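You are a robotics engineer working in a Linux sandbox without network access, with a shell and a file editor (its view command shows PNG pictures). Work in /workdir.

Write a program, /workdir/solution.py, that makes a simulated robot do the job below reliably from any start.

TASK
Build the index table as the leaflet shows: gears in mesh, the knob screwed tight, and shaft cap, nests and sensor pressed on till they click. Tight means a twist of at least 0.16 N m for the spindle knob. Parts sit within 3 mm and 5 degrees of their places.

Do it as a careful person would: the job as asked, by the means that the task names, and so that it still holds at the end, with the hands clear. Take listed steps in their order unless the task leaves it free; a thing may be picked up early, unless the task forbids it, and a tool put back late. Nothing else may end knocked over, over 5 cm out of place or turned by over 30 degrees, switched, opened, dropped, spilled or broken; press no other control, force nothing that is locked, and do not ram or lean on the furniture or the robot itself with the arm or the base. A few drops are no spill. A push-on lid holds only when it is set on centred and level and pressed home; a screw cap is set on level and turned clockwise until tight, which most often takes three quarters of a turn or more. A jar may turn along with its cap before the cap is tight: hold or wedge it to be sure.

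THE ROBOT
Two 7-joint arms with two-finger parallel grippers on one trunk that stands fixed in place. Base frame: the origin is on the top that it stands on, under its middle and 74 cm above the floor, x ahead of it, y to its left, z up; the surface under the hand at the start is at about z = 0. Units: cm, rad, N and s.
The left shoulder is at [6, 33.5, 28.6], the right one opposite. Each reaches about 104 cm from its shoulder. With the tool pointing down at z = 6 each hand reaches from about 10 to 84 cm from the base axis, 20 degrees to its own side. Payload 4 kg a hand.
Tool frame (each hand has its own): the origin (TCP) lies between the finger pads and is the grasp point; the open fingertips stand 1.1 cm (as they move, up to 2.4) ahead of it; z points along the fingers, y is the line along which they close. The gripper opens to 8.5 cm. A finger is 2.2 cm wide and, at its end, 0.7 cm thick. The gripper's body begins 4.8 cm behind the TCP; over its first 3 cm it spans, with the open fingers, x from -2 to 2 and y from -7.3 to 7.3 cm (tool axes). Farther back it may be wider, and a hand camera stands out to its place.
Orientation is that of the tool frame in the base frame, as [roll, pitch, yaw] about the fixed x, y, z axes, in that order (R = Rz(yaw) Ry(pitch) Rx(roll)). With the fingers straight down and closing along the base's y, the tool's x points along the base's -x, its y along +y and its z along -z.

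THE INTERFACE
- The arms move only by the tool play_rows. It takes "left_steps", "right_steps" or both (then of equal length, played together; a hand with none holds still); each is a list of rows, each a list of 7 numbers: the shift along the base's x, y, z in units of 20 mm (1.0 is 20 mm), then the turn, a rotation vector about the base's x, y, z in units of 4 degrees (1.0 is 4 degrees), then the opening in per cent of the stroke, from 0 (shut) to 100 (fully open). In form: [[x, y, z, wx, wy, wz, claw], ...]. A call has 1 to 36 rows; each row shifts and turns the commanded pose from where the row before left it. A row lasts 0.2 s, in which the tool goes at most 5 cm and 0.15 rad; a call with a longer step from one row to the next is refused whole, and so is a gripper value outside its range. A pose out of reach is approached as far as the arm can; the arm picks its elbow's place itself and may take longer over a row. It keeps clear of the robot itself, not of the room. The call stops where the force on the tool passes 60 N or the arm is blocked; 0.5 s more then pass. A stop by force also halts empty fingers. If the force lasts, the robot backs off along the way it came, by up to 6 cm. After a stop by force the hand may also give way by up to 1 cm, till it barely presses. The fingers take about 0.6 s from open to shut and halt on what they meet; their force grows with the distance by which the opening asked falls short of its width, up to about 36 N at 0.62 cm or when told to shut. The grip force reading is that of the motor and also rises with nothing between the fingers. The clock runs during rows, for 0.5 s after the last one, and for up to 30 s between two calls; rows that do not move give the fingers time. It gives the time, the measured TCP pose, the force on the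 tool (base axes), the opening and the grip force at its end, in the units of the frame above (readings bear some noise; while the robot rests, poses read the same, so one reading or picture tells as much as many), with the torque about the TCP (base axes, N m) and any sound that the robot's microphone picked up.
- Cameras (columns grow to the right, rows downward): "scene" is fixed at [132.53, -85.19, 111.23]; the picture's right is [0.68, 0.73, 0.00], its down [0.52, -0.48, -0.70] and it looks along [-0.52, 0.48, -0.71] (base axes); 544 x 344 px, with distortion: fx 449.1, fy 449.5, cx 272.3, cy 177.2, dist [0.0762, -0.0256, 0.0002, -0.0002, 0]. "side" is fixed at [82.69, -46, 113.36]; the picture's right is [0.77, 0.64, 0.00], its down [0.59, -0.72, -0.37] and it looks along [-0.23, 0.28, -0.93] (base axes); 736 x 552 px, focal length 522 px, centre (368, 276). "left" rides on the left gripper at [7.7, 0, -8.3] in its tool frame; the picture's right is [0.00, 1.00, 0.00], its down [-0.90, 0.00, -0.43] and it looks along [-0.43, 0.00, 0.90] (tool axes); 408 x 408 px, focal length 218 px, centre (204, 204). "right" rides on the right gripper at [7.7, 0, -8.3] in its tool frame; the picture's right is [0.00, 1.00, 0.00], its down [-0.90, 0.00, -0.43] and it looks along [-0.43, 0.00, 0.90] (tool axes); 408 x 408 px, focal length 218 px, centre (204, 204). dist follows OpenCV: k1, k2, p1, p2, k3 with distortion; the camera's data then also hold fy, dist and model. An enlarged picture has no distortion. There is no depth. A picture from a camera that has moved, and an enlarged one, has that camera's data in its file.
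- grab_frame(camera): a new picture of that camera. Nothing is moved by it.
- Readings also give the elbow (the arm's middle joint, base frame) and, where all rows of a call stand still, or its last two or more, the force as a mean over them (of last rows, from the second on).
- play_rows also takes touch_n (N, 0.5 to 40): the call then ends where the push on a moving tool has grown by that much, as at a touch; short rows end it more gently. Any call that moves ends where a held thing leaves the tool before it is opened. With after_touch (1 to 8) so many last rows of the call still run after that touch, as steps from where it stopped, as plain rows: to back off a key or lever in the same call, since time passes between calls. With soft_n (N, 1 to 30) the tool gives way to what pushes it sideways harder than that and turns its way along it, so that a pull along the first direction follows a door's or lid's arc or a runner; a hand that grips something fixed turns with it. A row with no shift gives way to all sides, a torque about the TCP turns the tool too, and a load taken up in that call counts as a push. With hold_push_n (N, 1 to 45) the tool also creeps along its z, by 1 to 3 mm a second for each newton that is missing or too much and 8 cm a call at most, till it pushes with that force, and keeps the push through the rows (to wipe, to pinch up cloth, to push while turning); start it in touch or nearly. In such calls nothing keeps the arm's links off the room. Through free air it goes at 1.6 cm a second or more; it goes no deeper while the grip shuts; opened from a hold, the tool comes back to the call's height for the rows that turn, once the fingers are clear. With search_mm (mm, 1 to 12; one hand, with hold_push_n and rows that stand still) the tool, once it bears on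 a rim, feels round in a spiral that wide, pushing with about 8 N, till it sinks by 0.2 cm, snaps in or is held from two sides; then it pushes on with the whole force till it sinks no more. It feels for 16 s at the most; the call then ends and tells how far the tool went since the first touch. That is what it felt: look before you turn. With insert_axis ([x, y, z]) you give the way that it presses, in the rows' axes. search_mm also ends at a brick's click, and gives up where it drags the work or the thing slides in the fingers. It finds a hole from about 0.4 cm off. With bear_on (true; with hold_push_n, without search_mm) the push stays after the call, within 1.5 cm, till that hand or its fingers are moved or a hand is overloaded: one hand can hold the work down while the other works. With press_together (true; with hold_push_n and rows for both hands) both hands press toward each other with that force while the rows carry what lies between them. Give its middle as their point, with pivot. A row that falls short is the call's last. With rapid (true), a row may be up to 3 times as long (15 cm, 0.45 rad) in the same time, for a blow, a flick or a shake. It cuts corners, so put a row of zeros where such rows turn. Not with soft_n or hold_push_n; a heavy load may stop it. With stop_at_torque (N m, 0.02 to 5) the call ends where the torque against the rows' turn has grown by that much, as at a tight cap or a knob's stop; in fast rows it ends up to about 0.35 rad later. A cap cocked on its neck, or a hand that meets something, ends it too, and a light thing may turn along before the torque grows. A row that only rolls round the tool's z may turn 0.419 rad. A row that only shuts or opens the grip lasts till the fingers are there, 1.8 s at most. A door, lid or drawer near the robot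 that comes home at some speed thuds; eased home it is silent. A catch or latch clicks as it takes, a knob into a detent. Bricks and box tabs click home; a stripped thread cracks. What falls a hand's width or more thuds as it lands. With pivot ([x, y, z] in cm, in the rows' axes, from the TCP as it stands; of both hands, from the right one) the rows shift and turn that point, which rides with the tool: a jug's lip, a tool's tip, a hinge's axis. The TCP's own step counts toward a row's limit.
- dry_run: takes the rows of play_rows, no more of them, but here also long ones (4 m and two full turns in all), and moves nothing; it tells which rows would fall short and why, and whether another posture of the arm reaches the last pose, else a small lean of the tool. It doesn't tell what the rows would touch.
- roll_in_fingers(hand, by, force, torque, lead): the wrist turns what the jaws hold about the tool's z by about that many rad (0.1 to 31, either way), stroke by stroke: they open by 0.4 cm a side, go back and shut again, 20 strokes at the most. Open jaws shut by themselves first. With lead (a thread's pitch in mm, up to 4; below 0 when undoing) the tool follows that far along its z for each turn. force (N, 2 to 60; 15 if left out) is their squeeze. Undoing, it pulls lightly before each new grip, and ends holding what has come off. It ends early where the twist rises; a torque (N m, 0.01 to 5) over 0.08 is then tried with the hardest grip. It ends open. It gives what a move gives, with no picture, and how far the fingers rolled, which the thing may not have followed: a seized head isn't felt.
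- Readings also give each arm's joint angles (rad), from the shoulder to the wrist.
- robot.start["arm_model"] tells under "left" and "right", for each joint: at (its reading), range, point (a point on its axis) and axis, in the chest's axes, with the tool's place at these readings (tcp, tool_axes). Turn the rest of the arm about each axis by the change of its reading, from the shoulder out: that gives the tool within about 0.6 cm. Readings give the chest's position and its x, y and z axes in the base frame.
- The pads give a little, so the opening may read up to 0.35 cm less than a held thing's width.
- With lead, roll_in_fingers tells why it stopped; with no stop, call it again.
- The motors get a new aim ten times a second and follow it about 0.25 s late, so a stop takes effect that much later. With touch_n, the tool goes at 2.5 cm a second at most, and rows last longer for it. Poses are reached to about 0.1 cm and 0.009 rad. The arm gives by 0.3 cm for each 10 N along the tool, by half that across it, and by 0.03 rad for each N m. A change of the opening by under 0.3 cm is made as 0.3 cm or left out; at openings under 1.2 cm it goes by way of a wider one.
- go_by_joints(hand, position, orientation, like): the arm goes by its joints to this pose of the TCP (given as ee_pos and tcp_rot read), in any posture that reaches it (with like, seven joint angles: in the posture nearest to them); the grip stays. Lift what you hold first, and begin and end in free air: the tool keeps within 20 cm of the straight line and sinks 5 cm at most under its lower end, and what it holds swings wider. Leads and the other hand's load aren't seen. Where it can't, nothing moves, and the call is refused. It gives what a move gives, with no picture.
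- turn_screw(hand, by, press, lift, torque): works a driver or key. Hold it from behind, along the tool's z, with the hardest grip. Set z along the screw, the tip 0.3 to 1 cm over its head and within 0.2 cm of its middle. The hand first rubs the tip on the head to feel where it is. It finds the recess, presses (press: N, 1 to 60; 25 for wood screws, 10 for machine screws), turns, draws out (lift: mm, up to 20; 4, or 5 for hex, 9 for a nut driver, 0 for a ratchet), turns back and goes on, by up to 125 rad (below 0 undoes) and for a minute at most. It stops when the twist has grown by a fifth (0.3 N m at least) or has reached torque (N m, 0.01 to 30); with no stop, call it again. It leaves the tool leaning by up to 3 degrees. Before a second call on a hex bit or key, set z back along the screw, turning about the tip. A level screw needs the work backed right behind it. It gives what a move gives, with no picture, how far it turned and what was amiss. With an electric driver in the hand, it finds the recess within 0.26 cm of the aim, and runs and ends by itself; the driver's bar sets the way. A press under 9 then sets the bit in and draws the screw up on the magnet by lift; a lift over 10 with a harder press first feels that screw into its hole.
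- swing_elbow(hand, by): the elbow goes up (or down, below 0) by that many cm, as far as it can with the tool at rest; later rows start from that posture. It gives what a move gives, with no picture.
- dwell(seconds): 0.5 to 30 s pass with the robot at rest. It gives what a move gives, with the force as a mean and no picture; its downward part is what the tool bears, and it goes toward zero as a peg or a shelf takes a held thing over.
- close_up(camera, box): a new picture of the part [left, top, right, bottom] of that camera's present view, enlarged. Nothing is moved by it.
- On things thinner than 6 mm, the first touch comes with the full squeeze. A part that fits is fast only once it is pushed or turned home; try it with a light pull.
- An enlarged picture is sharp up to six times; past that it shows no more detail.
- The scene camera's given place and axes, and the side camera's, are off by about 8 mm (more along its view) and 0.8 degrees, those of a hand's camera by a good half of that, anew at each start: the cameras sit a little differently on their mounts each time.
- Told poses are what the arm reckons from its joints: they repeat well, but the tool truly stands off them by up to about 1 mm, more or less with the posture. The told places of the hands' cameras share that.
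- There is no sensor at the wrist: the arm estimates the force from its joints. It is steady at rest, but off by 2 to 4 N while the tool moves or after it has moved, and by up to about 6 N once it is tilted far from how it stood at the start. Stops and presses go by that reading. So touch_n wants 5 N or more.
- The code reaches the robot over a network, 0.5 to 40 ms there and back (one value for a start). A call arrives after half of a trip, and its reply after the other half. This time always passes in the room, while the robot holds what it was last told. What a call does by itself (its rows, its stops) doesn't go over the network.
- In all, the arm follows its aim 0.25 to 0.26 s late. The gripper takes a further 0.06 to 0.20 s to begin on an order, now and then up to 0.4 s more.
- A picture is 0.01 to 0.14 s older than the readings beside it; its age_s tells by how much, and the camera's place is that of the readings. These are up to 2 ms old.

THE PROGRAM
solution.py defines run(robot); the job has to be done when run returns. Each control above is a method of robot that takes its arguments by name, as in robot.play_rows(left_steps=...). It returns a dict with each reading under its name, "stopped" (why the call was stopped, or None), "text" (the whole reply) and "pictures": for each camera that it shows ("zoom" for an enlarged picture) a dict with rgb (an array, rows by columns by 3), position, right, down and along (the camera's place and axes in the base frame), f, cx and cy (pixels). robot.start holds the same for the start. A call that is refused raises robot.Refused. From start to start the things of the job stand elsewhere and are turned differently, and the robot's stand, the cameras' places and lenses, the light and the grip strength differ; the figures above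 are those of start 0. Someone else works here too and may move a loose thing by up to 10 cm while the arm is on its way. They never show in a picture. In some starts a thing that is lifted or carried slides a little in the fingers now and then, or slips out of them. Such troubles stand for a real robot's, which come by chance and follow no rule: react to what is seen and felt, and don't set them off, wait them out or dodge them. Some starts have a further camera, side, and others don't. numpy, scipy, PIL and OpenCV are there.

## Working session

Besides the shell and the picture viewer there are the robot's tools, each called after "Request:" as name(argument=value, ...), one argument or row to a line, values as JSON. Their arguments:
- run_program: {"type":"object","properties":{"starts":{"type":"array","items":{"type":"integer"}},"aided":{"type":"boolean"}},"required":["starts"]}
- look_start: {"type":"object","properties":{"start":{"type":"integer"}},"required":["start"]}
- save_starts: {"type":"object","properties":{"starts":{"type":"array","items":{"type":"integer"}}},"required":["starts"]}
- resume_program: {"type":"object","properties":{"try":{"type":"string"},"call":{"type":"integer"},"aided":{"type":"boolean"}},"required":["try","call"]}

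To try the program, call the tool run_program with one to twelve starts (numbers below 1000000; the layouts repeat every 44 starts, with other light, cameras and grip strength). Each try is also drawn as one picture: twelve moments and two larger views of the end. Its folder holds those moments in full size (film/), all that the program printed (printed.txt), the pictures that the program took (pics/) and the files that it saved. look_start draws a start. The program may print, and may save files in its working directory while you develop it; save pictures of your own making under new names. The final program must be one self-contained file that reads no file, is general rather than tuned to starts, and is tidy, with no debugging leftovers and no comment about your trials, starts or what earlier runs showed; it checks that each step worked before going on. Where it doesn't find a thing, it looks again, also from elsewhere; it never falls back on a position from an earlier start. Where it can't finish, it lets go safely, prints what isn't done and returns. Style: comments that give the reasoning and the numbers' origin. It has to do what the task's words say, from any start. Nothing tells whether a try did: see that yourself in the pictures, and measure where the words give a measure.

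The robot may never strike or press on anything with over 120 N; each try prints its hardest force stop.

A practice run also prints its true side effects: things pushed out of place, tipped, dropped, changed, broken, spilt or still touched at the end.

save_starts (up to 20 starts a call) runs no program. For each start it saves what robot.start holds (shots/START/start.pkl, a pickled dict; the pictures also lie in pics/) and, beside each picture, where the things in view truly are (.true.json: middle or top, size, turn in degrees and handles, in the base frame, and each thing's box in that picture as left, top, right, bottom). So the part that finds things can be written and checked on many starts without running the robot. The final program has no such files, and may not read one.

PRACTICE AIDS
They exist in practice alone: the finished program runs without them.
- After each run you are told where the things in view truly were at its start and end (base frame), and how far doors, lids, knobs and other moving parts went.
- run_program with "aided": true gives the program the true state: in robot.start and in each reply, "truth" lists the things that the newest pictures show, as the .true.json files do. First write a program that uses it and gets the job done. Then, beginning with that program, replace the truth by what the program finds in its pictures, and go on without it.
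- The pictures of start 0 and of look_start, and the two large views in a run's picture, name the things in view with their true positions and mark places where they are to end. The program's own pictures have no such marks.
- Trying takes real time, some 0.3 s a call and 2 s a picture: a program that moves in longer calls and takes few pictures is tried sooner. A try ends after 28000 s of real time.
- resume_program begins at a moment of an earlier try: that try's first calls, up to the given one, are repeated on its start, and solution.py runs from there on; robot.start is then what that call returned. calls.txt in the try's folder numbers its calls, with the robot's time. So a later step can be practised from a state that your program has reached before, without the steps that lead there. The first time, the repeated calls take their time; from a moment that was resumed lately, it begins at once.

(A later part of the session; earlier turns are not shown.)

Request:
run_program(
  starts=[122,123,124,125,126,129,130,131,132,133,134,135],
  aided=true,
)

```text
start 122: the program ran to its end; ended at 330 s after 190 calls; force stops 0; side effects: none; picture: runs/020_start122/film.png
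truly, at the start (base frame, cm): bearing middle [36.8, 2.2, 0.5], turned 50.0 degrees; large gear middle [35.6, -16.2, 2.6], turned 111.0 degrees; small gear middle [19.9, -17.9, 0.7], turned 129.0 degrees; index disc middle [26.7, 39.8, 1.2], turned -90.0 degrees; collar middle [38.8, 14.8, 0.5], turned 127.0 degrees; shaft cap middle [16.3, -26.4, 0.7], turned -127.0 degrees; spindle knob middle [38.7, 31.8, 1.0], turned 166.0 degrees; position sensor middle [30.2, -26.5, 2.3], turned 16.0 degrees; workpiece nest middle [9.4, 19.2, 0.9], turned 4.0 degrees; workpiece nest middle [22.2, 58.3, 0.9], turned -104.0 degrees; workpiece nest middle [7.3, 54.2, 0.9], turned 149.0 degrees; workpiece nest middle [30.3, 51.7, 0.9], turned 133.0 degrees; leaflet middle [54.8, 20.2, 13.3], turned -96.0 degrees
truly, at the end (base frame, cm): bearing middle [24.0, 17.0, 3.5], turned -8.0 degrees; large gear middle [27.0, 2.0, 4.7], turned -125.0 degrees; small gear middle [19.9, -17.9, 0.7], turned 129.0 degrees; index disc middle [26.7, 39.8, 1.2], turned -90.0 degrees; collar middle [38.8, 14.8, 0.5], turned 127.0 degrees; shaft cap middle [16.3, -26.4, 0.7], turned -127.0 degrees; spindle knob middle [38.7, 31.8, 1.0], turned 166.0 degrees; position sensor middle [30.2, -26.5, 2.3], turned 16.0 degrees; workpiece nest middle [9.4, 19.2, 0.9], turned 4.0 degrees; workpiece nest middle [22.2, 58.3, 0.9], turned -104.0 degrees; workpiece nest middle [7.3, 54.2, 0.9], turned 149.0 degrees; workpiece nest middle [30.3, 51.7, 0.9], turned 133.0 degrees
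Not done: fitting the large gear, fitting the small gear, fitting the shaft cap, fitting the index disc, fitting the collar, fitting the spindle knob, fitting the nest, fitting the nest, fitting the nest, fitting the nest, fitting the position sensor.
real 544 cpu 63 rss 216

start 123: the program ran to its end; ended at 1039 s after 458 calls; force stops 0; side effects: none; picture: runs/020_start123/film.png
truly, at the start (base frame, cm): bearing middle [13.8, 8.9, 0.5], turned -3.0 degrees; large gear middle [23.4, -24.7, 2.6], turned -114.0 degrees; small gear middle [43.0, 9.5, 0.7], turned -15.0 degrees; index disc middle [32.0, 45.8, 1.2], turned 6.0 degrees; collar middle [42.5, 28.1, 0.5], turned 160.0 degrees; shaft cap middle [23.5, -5.9, 0.7], turned -6.0 degrees; spindle knob middle [15.2, 20.1, 1.0], turned -165.0 degrees; position sensor middle [40.2, -24.9, 2.3], turned 163.0 degrees; workpiece nest middle [19.9, 48.2, 0.9], turned -83.0 degrees; workpiece nest middle [44.5, 67.6, 0.9], turned -9.0 degrees; workpiece nest middle [25.0, 67.6, 0.9], turned 114.0 degrees; workpiece nest middle [22.1, 59.5, 0.9], turned -124.0 degrees; leaflet middle [58.2, 31.3, 13.3], turned -87.0 degrees
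truly, at the end (base frame, cm): bearing middle [29.0, 22.0, 3.5], turned 24.0 degrees; large gear middle [29.0, 22.0, 6.6], turned -91.0 degrees; small gear middle [29.0, 14.7, 4.5], turned 40.0 degrees; index disc middle [29.0, 22.0, 8.2], turned -91.0 degrees; collar middle [29.0, 22.0, 9.8], turned 147.0 degrees; shaft cap middle [29.0, 14.7, 6.0], turned 47.0 degrees; spindle knob middle [29.0, 22.0, 11.5], turned 90.0 degrees; position sensor middle [23.0, 29.5, 5.9], turned -92.0 degrees; workpiece nest middle [29.1, 27.3, 8.7], turned -167.0 degrees; workpiece nest middle [23.7, 22.1, 8.7], turned -122.0 degrees; workpiece nest middle [28.9, 16.7, 8.7], turned -21.0 degrees; workpiece nest middle [34.3, 21.9, 8.7], turned 152.0 degrees
The index table is built.
real 1526 cpu 80 rss 216

start 124: the program ran to its end; ended at 335 s after 196 calls; force stops 0; side effects: none; picture: runs/020_start124/film.png
truly, at the start (base frame, cm): bearing middle [54.2, -51.4, 0.5], turned -77.0 degrees; large gear middle [68.6, -32.4, 2.6], turned 144.0 degrees; small gear middle [21.3, -27.8, 0.7], turned 129.0 degrees; index disc middle [21.2, 4.2, 1.2], turned -38.0 degrees; collar middle [25.2, -35.1, 0.5], turned 16.0 degrees; shaft cap middle [48.2, -47.8, 0.7], turned -122.0 degrees; spindle knob middle [45.1, -37.5, 1.0], turned -4.0 degrees; position sensor middle [69.8, -54.8, 2.3], turned 178.0 degrees; workpiece nest middle [42.8, -5.4, 0.9], turned 145.0 degrees; workpiece nest middle [13.2, -26.7, 0.9], turned 52.0 degrees; workpiece nest middle [7.4, 17.6, 0.9], turned -31.0 degrees; workpiece nest middle [-4.1, -18.4, 0.9], turned -47.0 degrees; leaflet middle [57.5, -0.3, 13.3], turned -45.0 degrees
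truly, at the end (base frame, cm): bearing middle [33.2, -20.5, 3.5], turned -29.0 degrees; large gear middle [69.4, -47.3, 2.7], turned -127.0 degrees; small gear middle [21.3, -27.8, 0.7], turned 129.0 degrees; index disc middle [21.2, 4.2, 1.2], turned -38.0 degrees; collar middle [25.2, -35.1, 0.5], turned 16.0 degrees; shaft cap middle [48.2, -47.8, 0.7], turned -122.0 degrees; spindle knob middle [45.1, -37.5, 1.0], turned -4.0 degrees; position sensor middle [72.3, -57.5, 0.9], turned -143.0 degrees; workpiece nest middle [42.8, -5.4, 0.9], turned 145.0 degrees; workpiece nest middle [13.2, -26.7, 0.9], turned 52.0 degrees; workpiece nest middle [7.4, 17.6, 0.9], turned -31.0 degrees; workpiece nest middle [-4.1, -18.4, 0.9], turned -47.0 degrees; leaflet middle [57.5, -0.3, 13.3], turned -45.0 degrees
Not done: fitting the large gear, fitting the small gear, fitting the shaft cap, fitting the index disc, fitting the collar, fitting the spindle knob, fitting the nest, fitting the nest, fitting the nest, fitting the nest, fitting the position sensor.
real 535 cpu 60 rss 216

start 125: the program ran to its end; ended at 1111 s after 426 calls; force stops 0; side effects: none; picture: runs/020_start125/film.png
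truly, at the start (base frame, cm): bearing middle [11.6, 24.2, 0.5], turned 81.0 degrees; large gear middle [17.1, -2.8, 2.6], turned -61.0 degrees; small gear middle [19.4, 30.2, 0.7], turned -166.0 degrees; index disc middle [67.7, 37.9, 1.2], turned 26.0 degrees; collar middle [-5.6, 14.5, 0.5], turned -76.0 degrees; shaft cap middle [4.2, -15.3, 0.7], turned -103.0 degrees; spindle knob middle [22.4, 7.6, 1.0], turned -21.0 degrees; position sensor middle [25.3, -10.7, 2.3], turned 29.0 degrees; workpiece nest middle [49.3, 46.3, 0.9], turned 68.0 degrees; workpiece nest middle [32.8, 40.2, 0.9], turned -135.0 degrees; workpiece nest middle [43.9, 35.1, 0.9], turned 75.0 degrees; workpiece nest middle [57.9, 48.9, 0.9], turned 1.0 degrees; leaflet middle [55.3, 0.8, 13.3], turned -131.0 degrees
truly, at the end (base frame, cm): bearing middle [36.1, 23.3, 3.5], turned -129.0 degrees; large gear middle [36.0, 23.3, 6.6], turned -43.0 degrees; small gear middle [30.9, 18.1, 4.5], turned -64.0 degrees; index disc middle [36.0, 23.4, 8.2], turned 46.0 degrees; collar middle [36.0, 23.4, 9.8], turned 82.0 degrees; shaft cap middle [30.9, 18.2, 6.0], turned 37.0 degrees; spindle knob middle [36.1, 23.3, 11.5], turned -16.0 degrees; position sensor middle [37.1, 32.9, 5.9], turned 179.0 degrees; workpiece nest middle [32.2, 27.0, 8.7], turned 40.0 degrees; workpiece nest middle [32.4, 19.5, 8.7], turned -121.0 degrees; workpiece nest middle [39.8, 19.7, 8.7], turned -7.0 degrees; workpiece nest middle [39.7, 27.2, 8.7], turned -12.0 degrees
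The index table is built.
real 1751 cpu 254 rss 216

start 126: the program ran to its end; ended at 1210 s after 546 calls; force stops 0; side effects: none; picture: runs/020_start126/film.png
truly, at the start (base frame, cm): bearing middle [8.4, -66.7, 0.5], turned -137.0 degrees; large gear middle [32.4, -66.4, 2.6], turned -164.0 degrees; small gear middle [18.9, -70.1, 0.7], turned 18.0 degrees; index disc middle [40.4, 7.5, 1.2], turned 4.0 degrees; collar middle [37.5, -38.3, 0.5], turned -118.0 degrees; shaft cap middle [12.0, -38.9, 0.7], turned 41.0 degrees; spindle knob middle [22.8, -53.3, 1.0], turned 67.0 degrees; position sensor middle [38.2, -43.9, 2.3], turned 12.0 degrees; workpiece nest middle [39.5, -7.5, 0.9], turned -44.0 degrees; workpiece nest middle [4.4, -17.7, 0.9], turned -123.0 degrees; workpiece nest middle [28.4, 21.9, 0.9], turned -99.0 degrees; workpiece nest middle [40.0, -17.9, 0.9], turned 35.0 degrees; leaflet middle [56.8, -28.0, 13.3], turned -91.0 degrees
truly, at the end (base frame, cm): bearing middle [24.0, -23.0, 3.5], turned -8.0 degrees; large gear middle [24.0, -23.0, 6.6], turned -92.0 degrees; small gear middle [24.0, -30.3, 4.5], turned -80.0 degrees; index disc middle [24.0, -23.0, 8.2], turned 1.0 degrees; collar middle [23.9, -23.0, 9.8], turned 6.0 degrees; shaft cap middle [24.0, -30.3, 6.0], turned 176.0 degrees; spindle knob middle [24.0, -23.0, 11.5], turned 177.0 degrees; position sensor middle [18.0, -15.5, 5.9], turned 53.0 degrees; workpiece nest middle [18.7, -23.1, 8.7], turned -101.0 degrees; workpiece nest middle [23.9, -17.7, 8.7], turned -24.0 degrees; workpiece nest middle [24.1, -28.3, 8.7], turned -167.0 degrees; workpiece nest middle [29.3, -22.9, 8.7], turned -73.0 degrees
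The index table is built.
real 1565 cpu 91 rss 216

start 129: the program ran to its end; ended at 947 s after 426 calls; force stops 0; side effects: none; picture: runs/020_start129/film.png
truly, at the start (base frame, cm): bearing middle [54.1, -20.7, 0.5], turned 82.0 degrees; large gear middle [68.0, -46.7, 2.6], turned -57.0 degrees; small gear middle [24.6, -33.4, 0.7], turned -142.0 degrees; index disc middle [21.4, -1.3, 1.2], turned -44.0 degrees; collar middle [58.3, -28.0, 0.5], turned 112.0 degrees; shaft cap middle [52.0, -39.6, 0.7], turned -43.0 degrees; spindle knob middle [46.7, -37.3, 1.0], turned -170.0 degrees; position sensor middle [38.3, -38.7, 2.3], turned -95.0 degrees; workpiece nest middle [6.1, 6.3, 0.9], turned 49.0 degrees; workpiece nest middle [-0.3, -20.8, 0.9], turned -73.0 degrees; workpiece nest middle [1.9, -11.0, 0.9], turned -114.0 degrees; workpiece nest middle [16.5, 15.5, 0.9], turned 128.0 degrees; leaflet middle [54.4, 3.7, 13.3], turned -48.0 degrees
truly, at the end (base frame, cm): bearing middle [33.2, -20.6, 3.5], turned 100.0 degrees; large gear middle [33.2, -20.5, 6.6], turned -45.0 degrees; small gear middle [38.4, -25.7, 4.5], turned -70.0 degrees; index disc middle [33.3, -20.5, 8.2], turned -44.0 degrees; collar middle [33.2, -20.5, 9.8], turned 131.0 degrees; shaft cap middle [38.4, -25.7, 6.0], turned 80.0 degrees; spindle knob middle [33.2, -20.5, 11.5], turned -136.0 degrees; position sensor middle [23.7, -19.4, 5.9], turned 110.0 degrees; workpiece nest middle [29.6, -24.3, 8.7], turned 22.0 degrees; workpiece nest middle [29.5, -16.8, 8.7], turned 146.0 degrees; workpiece nest middle [37.0, -16.7, 8.7], turned -110.0 degrees; workpiece nest middle [37.1, -24.2, 8.7], turned 57.0 degrees; leaflet middle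 [54.4, 3.7, 13.3], turned -48.0 degrees
The index table is built.
real 1333 cpu 82 rss 258

start 130: the program ran to its end; ended at 603 s after 412 calls; force stops 0; side effects: none; picture: runs/020_start130/film.png
truly, at the start (base frame, cm): bearing middle [34.4, 4.2, 0.5], turned -8.0 degrees; large gear middle [19.0, -2.8, 2.6], turned -116.0 degrees; small gear middle [5.2, 17.5, 0.7], turned -41.0 degrees; index disc middle [53.4, 38.1, 1.2], turned 136.0 degrees; collar middle [17.6, 18.2, 0.5], turned -155.0 degrees; shaft cap middle [7.8, -7.7, 0.7], turned -125.0 degrees; spindle knob middle [14.8, 25.5, 1.0], turned -105.0 degrees; position sensor middle [24.1, 6.6, 2.3], turned 22.0 degrees; workpiece nest middle [48.8, 18.5, 0.9], turned 103.0 degrees; workpiece nest middle [66.6, 33.5, 0.9], turned -29.0 degrees; workpiece nest middle [35.7, 39.8, 0.9], turned -42.0 degrees; workpiece nest middle [59.7, 64.3, 0.9], turned 88.0 degrees; leaflet middle [52.2, -4.3, 13.3], turned -130.0 degrees
truly, at the end (base frame, cm): bearing middle [36.1, 23.4, 3.5], turned 60.0 degrees; large gear middle [36.0, 23.3, 6.6], turned -135.0 degrees; small gear middle [18.5, 18.4, 1.8], turned -167.0 degrees; index disc middle [53.4, 38.1, 1.2], turned 136.0 degrees; collar middle [17.2, 18.3, 0.5], turned -151.0 degrees; shaft cap middle [7.8, -7.7, 0.7], turned -125.0 degrees; spindle knob middle [14.8, 25.5, 1.0], turned -105.0 degrees; position sensor middle [24.1, 6.6, 2.3], turned 22.0 degrees; workpiece nest middle [48.8, 18.5, 0.9], turned 103.0 degrees; workpiece nest middle [66.6, 33.5, 0.9], turned -29.0 degrees; workpiece nest middle [35.7, 39.8, 0.9], turned -42.0 degrees; workpiece nest middle [59.7, 64.3, 0.9], turned 88.0 degrees
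Not done: fitting the small gear, fitting the shaft cap, fitting the index disc, fitting the collar, fitting the spindle knob, fitting the nest, fitting the nest, fitting the nest, fitting the nest, fitting the position sensor.
real 943 cpu 152 rss 262

start 131: the program ran to its end; ended at 876 s after 379 calls; force stops 0; side effects: none; picture: runs/020_start131/film.png
truly, at the start (base frame, cm): bearing middle [19.5, 11.7, 0.5], turned -116.0 degrees; large gear middle [27.0, -13.4, 2.6], turned 160.0 degrees; small gear middle [21.5, 29.2, 0.7], turned -18.0 degrees; index disc middle [69.9, 39.3, 1.2], turned 99.0 degrees; collar middle [50.4, 14.6, 0.5], turned 150.0 degrees; shaft cap middle [10.5, 3.5, 0.7], turned 8.0 degrees; spindle knob middle [11.8, -15.2, 1.0], turned -57.0 degrees; position sensor middle [33.5, 5.5, 2.3], turned 28.0 degrees; workpiece nest middle [48.2, 39.8, 0.9], turned -66.0 degrees; workpiece nest middle [45.4, 53.9, 0.9], turned 117.0 degrees; workpiece nest middle [51.8, 29.3, 0.9], turned 82.0 degrees; workpiece nest middle [53.8, 61.6, 0.9], turned -61.0 degrees; leaflet middle [58.6, 2.3, 13.3], turned -136.0 degrees
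truly, at the end (base frame, cm): bearing middle [36.0, 23.4, 3.5], turned -133.0 degrees; large gear middle [36.0, 23.4, 6.6], turned 137.0 degrees; small gear middle [30.8, 18.2, 4.5], turned -42.0 degrees; index disc middle [36.0, 23.4, 8.2], turned 44.0 degrees; collar middle [36.0, 23.3, 9.8], turned 159.0 degrees; shaft cap middle [30.9, 18.2, 6.0], turned -59.0 degrees; spindle knob middle [36.1, 23.3, 11.5], turned -20.0 degrees; position sensor middle [37.1, 32.9, 5.9], turned -163.0 degrees; workpiece nest middle [32.2, 19.7, 8.7], turned -75.0 degrees; workpiece nest middle [32.3, 27.2, 8.7], turned 65.0 degrees; workpiece nest middle [39.7, 19.6, 8.7], turned 28.0 degrees; workpiece nest middle [39.8, 27.1, 8.7], turned -93.0 degrees
The index table is built.
real 1236 cpu 73 rss 216

start 132: the program ran to its end; ended at 949 s after 484 calls; force stops 0; side effects: none; picture: runs/020_start132/film.png
truly, at the start (base frame, cm): bearing middle [46.6, 6.5, 0.5], turned 147.0 degrees; large gear middle [99.9, -21.5, 2.6], turned 61.0 degrees; small gear middle [77.9, -16.0, 0.7], turned 22.0 degrees; index disc middle [29.4, 1.5, 1.2], turned 2.0 degrees; collar middle [65.2, -20.8, 0.5], turned -174.0 degrees; shaft cap middle [81.8, -10.0, 0.7], turned 135.0 degrees; spindle knob middle [67.9, 2.1, 1.0], turned 101.0 degrees; position sensor middle [89.1, 3.6, 2.3], turned -167.0 degrees; workpiece nest middle [29.1, -13.1, 0.9], turned 166.0 degrees; workpiece nest middle [48.4, -22.4, 0.9], turned -161.0 degrees; workpiece nest middle [17.8, -9.5, 0.9], turned 101.0 degrees; workpiece nest middle [17.2, 7.6, 0.9], turned -125.0 degrees; leaflet middle [50.7, 24.4, 13.3], turned -5.0 degrees
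truly, at the end (base frame, cm): bearing middle [53.0, -6.0, 3.5], turned -132.0 degrees; large gear middle [53.0, -6.0, 6.6], turned 99.0 degrees; small gear middle [60.3, -6.0, 4.5], turned 176.0 degrees; index disc middle [53.0, -6.1, 8.2], turned 10.0 degrees; collar middle [53.0, -6.1, 9.8], turned 166.0 degrees; shaft cap middle [60.3, -6.0, 6.0], turned 150.0 degrees; spindle knob middle [53.0, -6.0, 11.5], turned 101.0 degrees; position sensor middle [89.1, 3.6, 2.3], turned -167.0 degrees; workpiece nest middle [58.2, -5.2, 8.7], turned 159.0 degrees; workpiece nest middle [53.5, -11.5, 10.5], turned -115.0 degrees; workpiece nest middle [52.1, -0.8, 8.7], turned 141.0 degrees; workpiece nest middle [53.8, -11.3, 8.7], turned -135.0 degrees; leaflet middle [50.7, 24.4, 13.3], turned -5.0 degrees
Not done: fitting the nest, fitting the position sensor.
real 1439 cpu 119 rss 218

start 133: the program ran to its end; ended at 433 s after 227 calls; force stops 0; side effects: none; picture: runs/020_start133/film.png
truly, at the start (base frame, cm): bearing middle [14.1, 20.9, 0.5], turned 117.0 degrees; large gear middle [45.4, -15.5, 2.6], turned -131.0 degrees; small gear middle [34.0, 4.1, 0.7], turned -132.0 degrees; index disc middle [39.0, 46.3, 1.2], turned -98.0 degrees; collar middle [46.3, -2.2, 0.5], turned 142.0 degrees; shaft cap middle [24.3, -20.3, 0.7], turned 30.0 degrees; spindle knob middle [9.5, 14.4, 1.0], turned -27.0 degrees; position sensor middle [27.3, -26.7, 2.3], turned 132.0 degrees; workpiece nest middle [17.8, 36.5, 0.9], turned 179.0 degrees; workpiece nest middle [10.6, 55.4, 0.9], turned -9.0 degrees; workpiece nest middle [43.6, 67.8, 0.9], turned 59.0 degrees; workpiece nest middle [19.3, 61.2, 0.9], turned 72.0 degrees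; leaflet middle [61.6, 21.1, 13.3], turned -90.0 degrees
truly, at the end (base frame, cm): bearing middle [29.0, 22.0, 3.5], turned 172.0 degrees; large gear middle [29.0, 22.0, 6.6], turned -90.0 degrees; small gear middle [29.0, 14.7, 4.5], turned -140.0 degrees; index disc middle [29.0, 21.9, 8.2], turned 179.0 degrees; collar middle [46.3, -2.2, 0.5], turned 142.0 degrees; shaft cap middle [29.0, 14.7, 6.0], turned 60.0 degrees; spindle knob middle [9.5, 14.4, 1.0], turned -27.0 degrees; position sensor middle [27.3, -26.7, 2.3], turned 132.0 degrees; workpiece nest middle [17.8, 36.5, 0.9], turned 179.0 degrees; workpiece nest middle [10.6, 55.4, 0.9], turned -9.0 degrees; workpiece nest middle [43.6, 67.8, 0.9], turned 59.0 degrees; workpiece nest middle [19.3, 61.2, 0.9], turned 72.0 degrees
Not done: fitting the index disc, fitting the collar, fitting the spindle knob, fitting the nest, fitting the nest, fitting the nest, fitting the nest, fitting the position sensor.
real 649 cpu 65 rss 216

start 134: the program ran to its end; ended at 1337 s after 664 calls; force stops 0; side effects: index nest3 on the floor; picture: runs/020_start134/film.png
truly, at the start (base frame, cm): bearing middle [16.8, 26.9, 0.5], turned 152.0 degrees; large gear middle [19.4, 4.4, 2.6], turned -157.0 degrees; small gear middle [46.4, 11.8, 0.7], turned -150.0 degrees; index disc middle [58.6, 31.7, 1.2], turned 44.0 degrees; collar middle [0.4, 19.6, 0.5], turned -88.0 degrees; shaft cap middle [13.6, 13.0, 0.7], turned 109.0 degrees; spindle knob middle [8.8, 22.5, 1.0], turned 102.0 degrees; position sensor middle [11.2, -1.8, 2.3], turned -132.0 degrees; workpiece nest middle [49.6, 43.1, 0.9], turned -141.0 degrees; workpiece nest middle [32.9, 37.0, 0.9], turned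 -36.0 degrees; workpiece nest middle [72.3, 55.9, 0.9], turned -138.0 degrees; workpiece nest middle [58.5, 55.4, 0.9], turned 85.0 degrees; leaflet middle [54.6, -2.9, 13.3], turned -141.0 degrees
truly, at the end (base frame, cm): bearing middle [36.1, 23.4, 3.5], turned -168.0 degrees; large gear middle [36.0, 23.3, 6.6], turned -135.0 degrees; small gear middle [30.9, 18.1, 4.5], turned -104.0 degrees; index disc middle [36.1, 23.3, 8.2], turned 45.0 degrees; collar middle [36.1, 23.3, 9.8], turned 78.0 degrees; shaft cap middle [30.9, 18.2, 6.0], turned 95.0 degrees; spindle knob middle [36.1, 23.3, 11.5], turned -119.0 degrees; position sensor middle [11.2, -1.8, 2.3], turned -132.0 degrees; workpiece nest middle [39.8, 27.0, 8.7], turned -156.0 degrees; workpiece nest middle [32.2, 21.9, 9.4], turned -166.0 degrees; workpiece nest middle [32.3, 27.0, 8.7], turned 178.0 degrees; workpiece nest middle [56.8, 26.2, -73.1], turned 95.0 degrees
Not done: fitting the nest, fitting the nest, fitting the position sensor.
real 1801 cpu 240 rss 216

start 135: the program ran to its end; ended at 314 s after 188 calls; force stops 0; side effects: none; picture: runs/020_start135/film.png
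truly, at the start (base frame, cm): bearing middle [38.0, 0.9, 0.5], turned -138.0 degrees; large gear middle [31.6, -15.4, 2.6], turned 165.0 degrees; small gear middle [43.1, -9.8, 0.7], turned 47.0 degrees; index disc middle [49.3, 54.2, 1.2], turned -1.0 degrees; collar middle [44.8, 9.6, 0.5], turned 68.0 degrees; shaft cap middle [20.9, 5.6, 0.7], turned -52.0 degrees; spindle knob middle [10.6, 3.7, 1.0], turned 168.0 degrees; position sensor middle [15.5, -2.3, 2.3], turned -141.0 degrees; workpiece nest middle [29.0, 42.8, 0.9], turned -103.0 degrees; workpiece nest middle [26.0, 64.9, 0.9], turned 149.0 degrees; workpiece nest middle [43.6, 21.9, 0.9], turned -98.0 degrees; workpiece nest middle [9.4, 49.2, 0.9], turned -117.0 degrees; leaflet middle [61.9, 12.4, 13.3], turned -89.0 degrees
truly, at the end (base frame, cm): bearing middle [29.0, 21.9, 3.5], turned -117.0 degrees; large gear middle [39.2, 4.0, 2.7], turned -100.0 degrees; small gear middle [43.1, -9.8, 0.7], turned 47.0 degrees; index disc middle [49.3, 54.2, 1.2], turned -1.0 degrees; collar middle [44.8, 9.6, 0.5], turned 68.0 degrees; shaft cap middle [20.9, 5.6, 0.7], turned -52.0 degrees; spindle knob middle [10.6, 3.7, 1.0], turned 168.0 degrees; position sensor middle [15.5, -2.3, 2.3], turned -141.0 degrees; workpiece nest middle [29.0, 42.8, 0.9], turned -103.0 degrees; workpiece nest middle [26.0, 64.9, 0.9], turned 149.0 degrees; workpiece nest middle [43.6, 21.9, 0.9], turned -98.0 degrees; workpiece nest middle [9.4, 49.2, 0.9], turned -117.0 degrees
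Not done: fitting the large gear, fitting the small gear, fitting the shaft cap, fitting the index disc, fitting the collar, fitting the spindle knob, fitting the nest, fitting the nest, fitting the nest, fitting the nest, fitting the position sensor.
real 548 cpu 66 rss 219
```

```bash
cd /workdir; for r in runs/020_*; do echo "== $r"; grep -E "DROP|TRUTH|TROUBLE|search_top|^STEP" $r/dev.txt | awk '/^STEP/{step=$0; next} {print}' | sed 's/np.float64//g; s/array//g; s/  */ /g' | grep -v "TROUBLE dropped" | awk '/search_top/ && /\[\]/{n++; next} {if(n){print "   (" n " empty tops)"; n=0}; print}' | uniq -c | cut -c5-150 ; done
```

```text
== runs/020_start122
  1 DROPS [np.int64(1), np.int64(6), np.int64(11)]
  1 DROP #70 large gear off 5.0 at [4.77 1.65]
  1  TRUTH [15.04 3.04 4.7 ] tilt 24
  2  TROUBLE the large gear can't be found
== runs/020_start123
  1 DROPS [np.int64(2), np.int64(3), np.int64(6)]
  1 DROP #88 small gear off 0.0 at [ 7.29 -0. ]
  1  TRUTH [11.59 3.42 3.7 ] tilt 180
  1    (1 empty tops)
  1  search_top #107 [29.18 20.4 3. ] [(([32.79, 10.15, 3. ]), 0.0)]
  1 DROP #134 shaft cap off 8.0 at [15.02 -2.07]
  1  TRUTH [27.49 -1.59 0.7 ] tilt 180
  1 DROP #243 spindle knob off 2.5 at [ 0.32 -2.67]
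  1  TRUTH [ 2.38 -14.78 1. ] tilt 0
  1  TROUBLE the nest doesn't go home
== runs/020_start124
  1 DROPS [np.int64(1), np.int64(3), np.int64(11)]
  1 DROP #72 large gear off 2.5 at [2.23 1.12]
  1  TRUTH [44.49 6.75 2.7 ] tilt 137
  2  TROUBLE the large gear can't be found
== runs/020_start125
 10  TROUBLE the left arm finds no free way
  1 DROPS [np.int64(0), np.int64(2), np.int64(5)]
  1 DROP #123 bearing off 0.0 at [-0. 0.]
  1  TRUTH [-0.14 -0.05 3.5 ] tilt 0
  1  TROUBLE the fingers didn't get the large gear
  1 DROP #189 small gear off 5.0 at [11.2 3.12]
  1  TRUTH [11.45 3.21 3.7 ] tilt 0
  1    (1 empty tops)
  1  search_top #207 [34.98 22.21 3. ] [(([30.17, 12.8 , 3. ]), 0.0)]
  1 DROP #294 collar off 0.0 at [-0.08 -0.03]
  1  TRUTH [-0.07 0.02 9.8 ] tilt 0
== runs/020_start126
  1 DROPS [np.int64(2), np.int64(7), np.int64(11)]
  2  TROUBLE the large gear has to be taken another way
  1 DROP #145 small gear off 5.0 at [ 2.34 -0.58]
  1  TRUTH [17.14 -5.7 0.7 ] tilt 180
  1  TROUBLE the small gear has to be taken another way
  1 DROP #325 nest off 2.5 at [-1.49 6.62]
  1  TRUTH [-1.39 6.8 8.7 ] tilt 0
  1  TRUTH [ -5.24 -19.58 0.9 ] tilt 0
  1  TRUTH [-44.7 4.65 0.9 ] tilt 0
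  1  TRUTH [-4.83 16.02 0.9 ] tilt 0
  1  search_top #343 [ 24.01 -22.82 4.9 ] [(([ 39.98, -17.62, -0. ]), 0.0), (([28.31, 22.07, 0. ]), 0.0), (([ 4.52, -17.7 , 0. ]), 0.0)]
  1  search_top #345 [ 24.01 -22.82 7.9 ] [(([ 39.98, -17.62, -0. ]), 0.0), (([28.31, 22.07, 0. ]), 0.0), (([ 4.52, -17.7 , 0. ]), 0.0), (([ 30.72
  1  TROUBLE the nest isn't where it was
  1 DROP #481 position sensor off 0.0 at [-7.49 -6. ]
  1  TRUTH [-19.18 7.6 0.9 ] tilt 90
== runs/020_start129
  1 DROPS [np.int64(0), np.int64(2), np.int64(3)]
  1 DROP #55 bearing off 8.0 at [5.71 5.6 ]
  1  TRUTH [5.58 5.73 3.5 ] tilt 0
  1    (3 empty tops)
  1  search_top #76 [ 34.25 -21.58 3. ] [(([ 41.13, -20.38, 3. ]), 0.0)]
  1  TROUBLE the fingers didn't get the large gear
  1 DROP #142 small gear off 8.0 at [ 5.25 -7.8 ]
  1  TRUTH [ 5.05 -7.91 3.7 ] tilt 0
  1    (2 empty tops)
  1  search_top #162 [ 34.25 -21.58 3. ] [(([ 31.14, -29.83, 3. ]), 0.0)]
  1 DROP #191 shaft cap off 11.0 at [18.3 -0.13]
  1  TRUTH [18.23 -0.16 0.7 ] tilt 0
== runs/020_start130
  1 DROPS [np.int64(0), np.int64(2), np.int64(6)]
  1 DROP #77 bearing off 2.5 at [1.91 1.61]
  1  TRUTH [1.88 1.71 3.5 ] tilt 0
  1  search_top #93 [35.06 22.28 3. ] [(([36.05, 20.81, 3. ]), 0.0)]
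  1 DROP #161 small gear off 11.0 at [15.29 -7.57]
  1  TRUTH [15.94 -8.98 1.8 ] tilt 0
  1    (3 empty tops)
  3  TROUBLE the small gear isn't where it was
  1    (5 empty tops)
  1  TROUBLE the small gear isn't where it was
  1    (2 empty tops)
  1  TROUBLE the small gear isn't where it was
  1    (5 empty tops)
  1  TROUBLE the small gear isn't where it was
  1    (6 empty tops)
  2  TROUBLE the small gear isn't where it was
  1    (2 empty tops)
  1  TROUBLE the small gear isn't where it was
  1    (2 empty tops)
  2  TROUBLE the small gear isn't where it was
  1    (5 empty tops)
  2  TROUBLE the small gear isn't where it was
  1    (2 empty tops)
  2  TROUBLE the small gear isn't where it was
== runs/020_start131
  1 DROPS [np.int64(1), np.int64(2), np.int64(3)]
  1 DROP #87 large gear off 0.0 at [-0.02 -0.02]
  1  TRUTH [-0.05 0.12 6.6 ] tilt 0
  1 DROP #103 small gear off 5.0 at [ 6.84 -5.01]
  1  TRUTH [10.4 -3.03 3.7 ] tilt 0
  1    (1 empty tops)
  1  search_top #121 [34.93 22.29 3. ] [(([26.42, 18.15, 3. ]), 0.0)]
  1 DROP #166 shaft cap off 5.0 at [ 4.08 -3.81]
  1  TRUTH [ 12.19 -17.88 0.9 ] tilt 90
== runs/020_start132
  1 DROPS [np.int64(0), np.int64(2), np.int64(7)]
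  1 DROP #59 bearing off 0.0 at [-0. 0.]
  1  TRUTH [0.07 0.14 3.5 ] tilt 0
  1 DROP #120 small gear off 8.0 at [ 1. -4.82]
  1  TRUTH [ 1.07 -4.75 5.4 ] tilt 1
  1    (4 empty tops)
  1  search_top #143 [52.93 -6.14 4.9 ] [(([ 53.83, -10.99, 4.9 ]), 0.0)]
  1 DROP #255 nest off 0.0 at [ 0.61 -5.15]
  1  TRUTH [-23.82 -6.99 0.9 ] tilt 0
  1  TRUTH [ -4.51 -16.26 0.9 ] tilt 0
  1  TRUTH [-35.13 -3.4 0.9 ] tilt 0
  1  TRUTH [ 0.77 -5.05 8.8 ] tilt 0
  1  TROUBLE the fingers didn't get the nest
  1  TROUBLE the nest isn't where it was
  1    (24 empty tops)
  1  TROUBLE the nest can't be found
  1    (27 empty tops)
  1  TROUBLE the nest can't be found
== runs/020_start133
  1 DROPS [np.int64(4), np.int64(5), np.int64(9)]
  1 DROP #137 index disc off 0.0 at [-0.01 0.01]
  1  TRUTH [0.13 0. 8.2 ] tilt 0
  2  TROUBLE the index disc can't be found
== runs/020_start134
  1  TROUBLE the fingers didn't get the bearing
  1 DROPS [np.int64(0), np.int64(7), np.int64(9)]
  1 DROP #86 bearing off 0.0 at [-0.07 0. ]
  1  TRUTH [-0.12 0.09 3.5 ] tilt 0
  1  TROUBLE the left arm was stopped on its way: stopped (left hand): the arm was blocked (hand on something outside); the commanded pose is now 
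  1 DROP #250 nest off 8.0 at [-2.62 -1.18]
  1  TRUTH [-23.68 -4.33 0.9 ] tilt 0
  1  TRUTH [ -7.57 -11.85 0.9 ] tilt 0
  1  TRUTH [-48.77 2.72 0.9 ] tilt 0
  1  TRUTH [ -1.74 6.81 -71.9 ] tilt 84
  1  TRUTH [ -2.58 7.66 -72. ] tilt 87
  1  search_top #266 [35.95 23.28 4.9 ] [(([49.4 , 43.06, -0. ]), 0.0), (([32.82, 36.9 , 0. ]), 0.0), (([72.17, 55.83, 0. ]), 0.0)]
  1  search_top #267 [35.95 23.28 7.9 ] [(([49.4 , 43.06, -0. ]), 0.0), (([32.82, 36.9 , 0. ]), 0.0), (([72.17, 55.83, 0. ]), 0.0)]
  1  search_top #268 [34.9 22.22 3. ] [(([49.4 , 43.06, -0. ]), 0.0), (([32.82, 36.9 , 0. ]), 0.0), (([72.17, 55.83, 0. ]), 0.0)]
  1  search_top #271 [35.95 23.28 4.9 ] [(([49.4 , 43.06, -0. ]), 0.0), (([32.82, 36.9 , 0. ]), 0.0), (([72.17, 55.83, 0. ]), 0.0)]
  1  search_top #272 [35.95 23.28 7.9 ] [(([49.4 , 43.06, -0. ]), 0.0), (([32.82, 36.9 , 0. ]), 0.0), (([72.17, 55.83, 0. ]), 0.0)]
  1  search_top #273 [34.9 22.22 3. ] [(([49.4 , 43.06, -0. ]), 0.0), (([32.82, 36.9 , 0. ]), 0.0), (([72.17, 55.83, 0. ]), 0.0)]
  1  search_top #276 [35.95 23.28 4.9 ] [(([49.4 , 43.06, -0. ]), 0.0), (([32.82, 36.9 , 0. ]), 0.0), (([72.17, 55.83, 0. ]), 0.0)]
  1  search_top #277 [35.95 23.28 7.9 ] [(([49.4 , 43.06, -0. ]), 0.0), (([32.82, 36.9 , 0. ]), 0.0), (([72.17, 55.83, 0. ]), 0.0)]
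  1  search_top #278 [34.9 22.22 3. ] [(([49.4 , 43.06, -0. ]), 0.0), (([32.82, 36.9 , 0. ]), 0.0), (([72.17, 55.83, 0. ]), 0.0)]
  1  search_top #281 [35.95 23.28 4.9 ] [(([49.4 , 43.06, -0. ]), 0.0), (([32.82, 36.9 , 0. ]), 0.0), (([72.17, 55.83, 0. ]), 0.0)]
  1  search_top #282 [35.95 23.28 7.9 ] [(([49.4 , 43.06, -0. ]), 0.0), (([32.82, 36.9 , 0. ]), 0.0), (([72.17, 55.83, 0. ]), 0.0)]
  1  search_top #283 [34.9 22.22 3. ] [(([49.4 , 43.06, -0. ]), 0.0), (([32.82, 36.9 , 0. ]), 0.0), (([72.17, 55.83, 0. ]), 0.0)]
  1  search_top #289 [35.95 23.28 4.9 ] [(([49.4 , 43.06, -0. ]), 0.0), (([32.82, 36.9 , 0. ]), 0.0), (([72.17, 55.83, 0. ]), 0.0)]
  1  search_top #290 [35.95 23.28 7.9 ] [(([49.4 , 43.06, -0. ]), 0.0), (([32.82, 36.9 , 0. ]), 0.0), (([72.17, 55.83, 0. ]), 0.0)]
  1  search_top #291 [34.9 22.22 3. ] [(([49.4 , 43.06, -0. ]), 0.0), (([32.82, 36.9 , 0. ]), 0.0), (([72.17, 55.83, 0. ]), 0.0)]
  1  search_top #294 [35.95 23.28 4.9 ] [(([49.4 , 43.06, -0. ]), 0.0), (([32.82, 36.9 , 0. ]), 0.0), (([72.17, 55.83, 0. ]), 0.0)]
  1  search_top #295 [35.95 23.28 7.9 ] [(([49.4 , 43.06, -0. ]), 0.0), (([32.82, 36.9 , 0. ]), 0.0), (([72.17, 55.83, 0. ]), 0.0)]
  1  search_top #296 [34.9 22.22 3. ] [(([49.4 , 43.06, -0. ]), 0.0), (([32.82, 36.9 , 0. ]), 0.0), (([72.17, 55.83, 0. ]), 0.0)]
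  1  TROUBLE the left arm finds no free way
  1  search_top #342 [35.95 23.28 4.9 ] [(([32.82, 36.9 , 0. ]), 0.0), (([72.17, 55.83, 0. ]), 0.0)]
  1  search_top #343 [35.95 23.28 7.9 ] [(([32.82, 36.9 , 0. ]), 0.0), (([72.17, 55.83, 0. ]), 0.0)]
  1  search_top #344 [34.9 22.22 3. ] [(([32.82, 36.9 , 0. ]), 0.0), (([72.17, 55.83, 0. ]), 0.0)]
  1  search_top #347 [35.95 23.28 4.9 ] [(([32.82, 36.9 , 0. ]), 0.0), (([72.17, 55.83, 0. ]), 0.0)]
  1  search_top #348 [35.95 23.28 7.9 ] [(([32.82, 36.9 , 0. ]), 0.0), (([72.17, 55.83, 0. ]), 0.0)]
  1  search_top #349 [34.9 22.22 3. ] [(([32.82, 36.9 , 0. ]), 0.0), (([72.17, 55.83, 0. ]), 0.0)]
  1  search_top #352 [35.95 23.28 4.9 ] [(([32.82, 36.9 , 0. ]), 0.0), (([72.17, 55.83, 0. ]), 0.0)]
  1  search_top #353 [35.95 23.28 7.9 ] [(([32.82, 36.9 , 0. ]), 0.0), (([72.17, 55.83, 0. ]), 0.0)]
  1  search_top #354 [34.9 22.22 3. ] [(([32.82, 36.9 , 0. ]), 0.0), (([72.17, 55.83, 0. ]), 0.0)]
  1  search_top #357 [35.95 23.28 4.9 ] [(([32.82, 36.9 , 0. ]), 0.0), (([72.17, 55.83, 0. ]), 0.0)]
  1  search_top #358 [35.95 23.28 7.9 ] [(([32.82, 36.9 , 0. ]), 0.0), (([72.17, 55.83, 0. ]), 0.0)]
  1  search_top #359 [34.9 22.22 3. ] [(([32.82, 36.9 , 0. ]), 0.0), (([72.17, 55.83, 0. ]), 0.0)]
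  1  search_top #364 [35.95 23.28 4.9 ] [(([32.82, 36.9 , 0. ]), 0.0), (([72.17, 55.83, 0. ]), 0.0)]
  1  search_top #365 [34.9 22.22 3. ] [(([32.82, 36.9 , 0. ]), 0.0), (([72.17, 55.83, 0. ]), 0.0)]
  1  TROUBLE the left arm finds no free way
  1  search_top #369 [35.95 23.28 4.9 ] [(([32.82, 36.9 , 0. ]), 0.0), (([72.17, 55.83, 0. ]), 0.0)]
  1  search_top #371 [34.9 22.22 3. ] [(([32.82, 36.9 , 0. ]), 0.0), (([72.17, 55.83, 0. ]), 0.0)]
  1  search_top #374 [35.95 23.28 4.9 ] [(([32.82, 36.9 , 0. ]), 0.0), (([72.17, 55.83, 0. ]), 0.0)]
  1  search_top #375 [35.95 23.28 7.9 ] [(([32.82, 36.9 , 0. ]), 0.0), (([72.17, 55.83, 0. ]), 0.0)]
  1  search_top #387 [35.95 23.28 4.9 ] [(([32.82, 36.9 , 0. ]), 0.0), (([72.17, 55.83, 0. ]), 0.0)]
  1  search_top #388 [35.95 23.28 7.9 ] [(([32.82, 36.9 , 0. ]), 0.0), (([72.17, 55.83, 0. ]), 0.0)]
  1  search_top #389 [34.9 22.22 3. ] [(([32.82, 36.9 , 0. ]), 0.0), (([72.17, 55.83, 0. ]), 0.0)]
  1  search_top #392 [35.95 23.28 4.9 ] [(([32.82, 36.9 , 0. ]), 0.0), (([72.17, 55.83, 0. ]), 0.0)]
  1  search_top #393 [34.9 22.22 3. ] [(([32.82, 36.9 , 0. ]), 0.0), (([72.17, 55.83, 0. ]), 0.0)]
  1  search_top #428 [35.95 23.28 4.9 ] [(([32.82, 36.9 , 0. ]), 0.0)]
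  1  search_top #429 [35.95 23.28 7.9 ] [(([32.82, 36.9 , 0. ]), 0.0)]
  1  search_top #431 [34.9 22.22 3. ] [(([32.82, 36.9 , 0. ]), 0.0)]
  1  search_top #434 [35.95 23.28 4.9 ] [(([32.82, 36.9 , 0. ]), 0.0)]
  1  search_top #435 [35.95 23.28 7.9 ] [(([32.82, 36.9 , 0. ]), 0.0)]
  1  search_top #436 [34.9 22.22 3. ] [(([32.82, 36.9 , 0. ]), 0.0)]
  1  search_top #444 [35.95 23.28 4.9 ] [(([32.82, 36.9 , 0. ]), 0.0)]
  1  search_top #445 [35.95 23.28 7.9 ] [(([32.82, 36.9 , 0. ]), 0.0)]
  1  search_top #446 [34.9 22.22 3. ] [(([32.82, 36.9 , 0. ]), 0.0)]
  1  search_top #451 [35.95 23.28 4.9 ] [(([32.82, 36.9 , 0. ]), 0.0)]
  1  search_top #452 [35.95 23.28 7.9 ] [(([32.82, 36.9 , 0. ]), 0.0)]
  1  search_top #453 [34.9 22.22 3. ] [(([32.82, 36.9 , 0. ]), 0.0)]
  1  search_top #456 [35.95 23.28 4.9 ] [(([32.82, 36.9 , 0. ]), 0.0)]
  1  search_top #457 [35.95 23.28 7.9 ] [(([32.82, 36.9 , 0. ]), 0.0)]
  1  search_top #458 [34.9 22.22 3. ] [(([32.82, 36.9 , 0. ]), 0.0)]
  1  search_top #473 [35.95 23.28 4.9 ] [(([32.82, 36.9 , 0. ]), 0.0)]
  1  search_top #474 [35.95 23.28 7.9 ] [(([32.82, 36.9 , 0. ]), 0.0)]
  1  search_top #476 [34.9 22.22 3. ] [(([32.82, 36.9 , 0. ]), 0.0)]
  1  search_top #482 [35.95 23.28 4.9 ] [(([32.82, 36.9 , 0. ]), 0.0)]
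  1  search_top #483 [35.95 23.28 7.9 ] [(([32.82, 36.9 , 0. ]), 0.0)]
  1  search_top #484 [34.9 22.22 3. ] [(([32.82, 36.9 , 0. ]), 0.0)]
  1  search_top #492 [35.95 23.28 4.9 ] [(([32.82, 36.9 , 0. ]), 0.0)]
  1  search_top #493 [35.95 23.28 7.9 ] [(([32.82, 36.9 , 0. ]), 0.0)]
  1  search_top #494 [34.9 22.22 3. ] [(([32.82, 36.9 , 0. ]), 0.0)]
  1 DROP #514 nest off 2.5 at [ 3.46 -1.7 ]
  1  TRUTH [-5.35 0.1 8.7 ] tilt 0
  1  TRUTH [ 3.62 -1.69 9.4 ] tilt 23
  1  TRUTH [-0.06 -5.22 8.7 ] tilt 0
  1  TRUTH [-16.79 12.7 -73.1 ] tilt 0
  1    (12 empty tops)
  1  TROUBLE the left arm finds no free way
  1    (3 empty tops)
  1  TROUBLE the nest can't be found
  1    (25 empty tops)
  1  TROUBLE the nest can't be found
== runs/020_start135
  1 DROPS [np.int64(1), np.int64(3), np.int64(9)]
  1  TROUBLE the large gear has to be taken another way
  1 DROP #78 large gear off 8.0 at [7.97 0.56]
  1  TRUTH [17.86 10.2 2.7 ] tilt 137
  2  TROUBLE the large gear can't be found
```

```bash
cd /workdir; sed -n 1,48p runs/020_start125/dev.txt | grep -v "blob" | cut -c1-200; echo; grep -n -B6 -A6 "blocked" runs/020_start134/dev.txt | cut -c1-250;  echo; grep -n -B9 -A12 "doesn't go home" runs/020_start123/dev.txt | cut -c1-350
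```

```text
   find_plate #0 1.67
   find_leaflet #0 1.38 [53.34  3.09  0.  ] -132
  TROUBLE the left arm finds no free way
  TROUBLE the left arm finds no free way
  TROUBLE the left arm finds no free way
  TROUBLE the left arm finds no free way
  TROUBLE the left arm finds no free way
  TROUBLE the left arm finds no free way
  TROUBLE the left arm finds no free way
  TROUBLE the left arm finds no free way

43-   hold #156 left [0.05 0.07 0.02] [-0.11 -0.2  -0.39] gap 4.15
44-   match_table #161 0.2 fit 0.91
45-   match_seated #162 [ 0.06 -0.   -0.17] fit 0.88
46-STEP collar t 311.9
47-   #176 t=354.1 play_rows {'touch_n': 6} stopped in row 11 (right hand): the force on the tool changed by as much as was asked; the commanded pose now lies on the row's line, as far along as the tool got
48-STEP collar t 356.6
49:   #183 t=374.7 go_by_joints {'hand': 'left'} stops so far: 1 | stopped (left hand): the arm was blocked (hand on something outside); the commanded pose is now the measured one
50:  TROUBLE the left arm was stopped on its way: stopped (left hand): the arm was blocked (hand on something outside); the commanded pose is now the measured one
51-STEP collar t 374.7
52-   #184 t=375.6 play_rows {} stops so far: 1
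53-   #185 t=378.8 go_by_joints {'hand': 'left'} stops so far: 1
54-   #188 t=383.4 play_rows {'touch_n': 10} stops so far: 1
55-   #189 t=384.9 play_rows {} stops so far: 1
56-   #190 t=386.4 play_rows {} stops so far: 1

106-STEP nest t 783.9
107-   peg [ 0.13 -0.1  -0.  ]
108-   hold #327 left [ 0.11 -0.02 -0.01] [-0.23 -0.04  0.01] gap 3.91
109-   #329 t=812.7 play_rows {'touch_n': 7} stopped in row 7 (left hand): the force on the tool changed by as much as was asked; the commanded pose now lies on the row's line, as far along as the tool got
110-   peg [ 0.21 -0.08  0.  ]
111-   hold #338 left [ 0.02  0.01 -0.05] [ 0.03 -0.26  0.  ] gap 3.91
112-   #340 t=830.1 play_rows {'touch_n': 7} stopped in row 7 (left hand): the force on the tool changed by as much as was asked; the commanded pose now lies on the row's line, as far along as the tool got
113-   peg [ 0.29 -0.03  0.  ]
114-   hold #349 left [-0.02 -0.03  0.01] [ 0.03 -0.53 -0.  ] gap 3.91
115:  TROUBLE the nest doesn't go home
116-   #360 t=866.4 play_rows {'touch_n': 6} stopped in row 11 (left hand): the force on the tool changed by as much as was asked; the commanded pose now lies on the row's line, as far along as the tool got
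117-STEP nest t 869.0
118-   match_table #364 0.2 fit 0.86
119-   peg [ 0.12 -0.03  0.  ]
120-   hold #375 left [ 0.02 -0.07 -0.07] [0.27 0.16 0.  ] gap 3.91
121-   #378 t=903.0 play_rows {'hold_push_n': 16, 'insert_axis': [0, 0, -1]} heard: snap
122-   match_table #382 0.3 fit 0.82
123-   match_seated #383 [ 0.05  0.04 -0.07] fit 0.86
124-STEP nest t 907.5
125-   peg [0.1  0.07 0.  ]
126-   hold #394 left [ 0.08 -0.01 -0.06] [-0.11  0.15  0.  ] gap 3.95
127-   #396 t=932.1 play_rows {'touch_n': 7} stopped in row 7 (left hand): the force on the tool changed by as much as was asked; the commanded pose now lies on the row's line, as far along as the tool got
```

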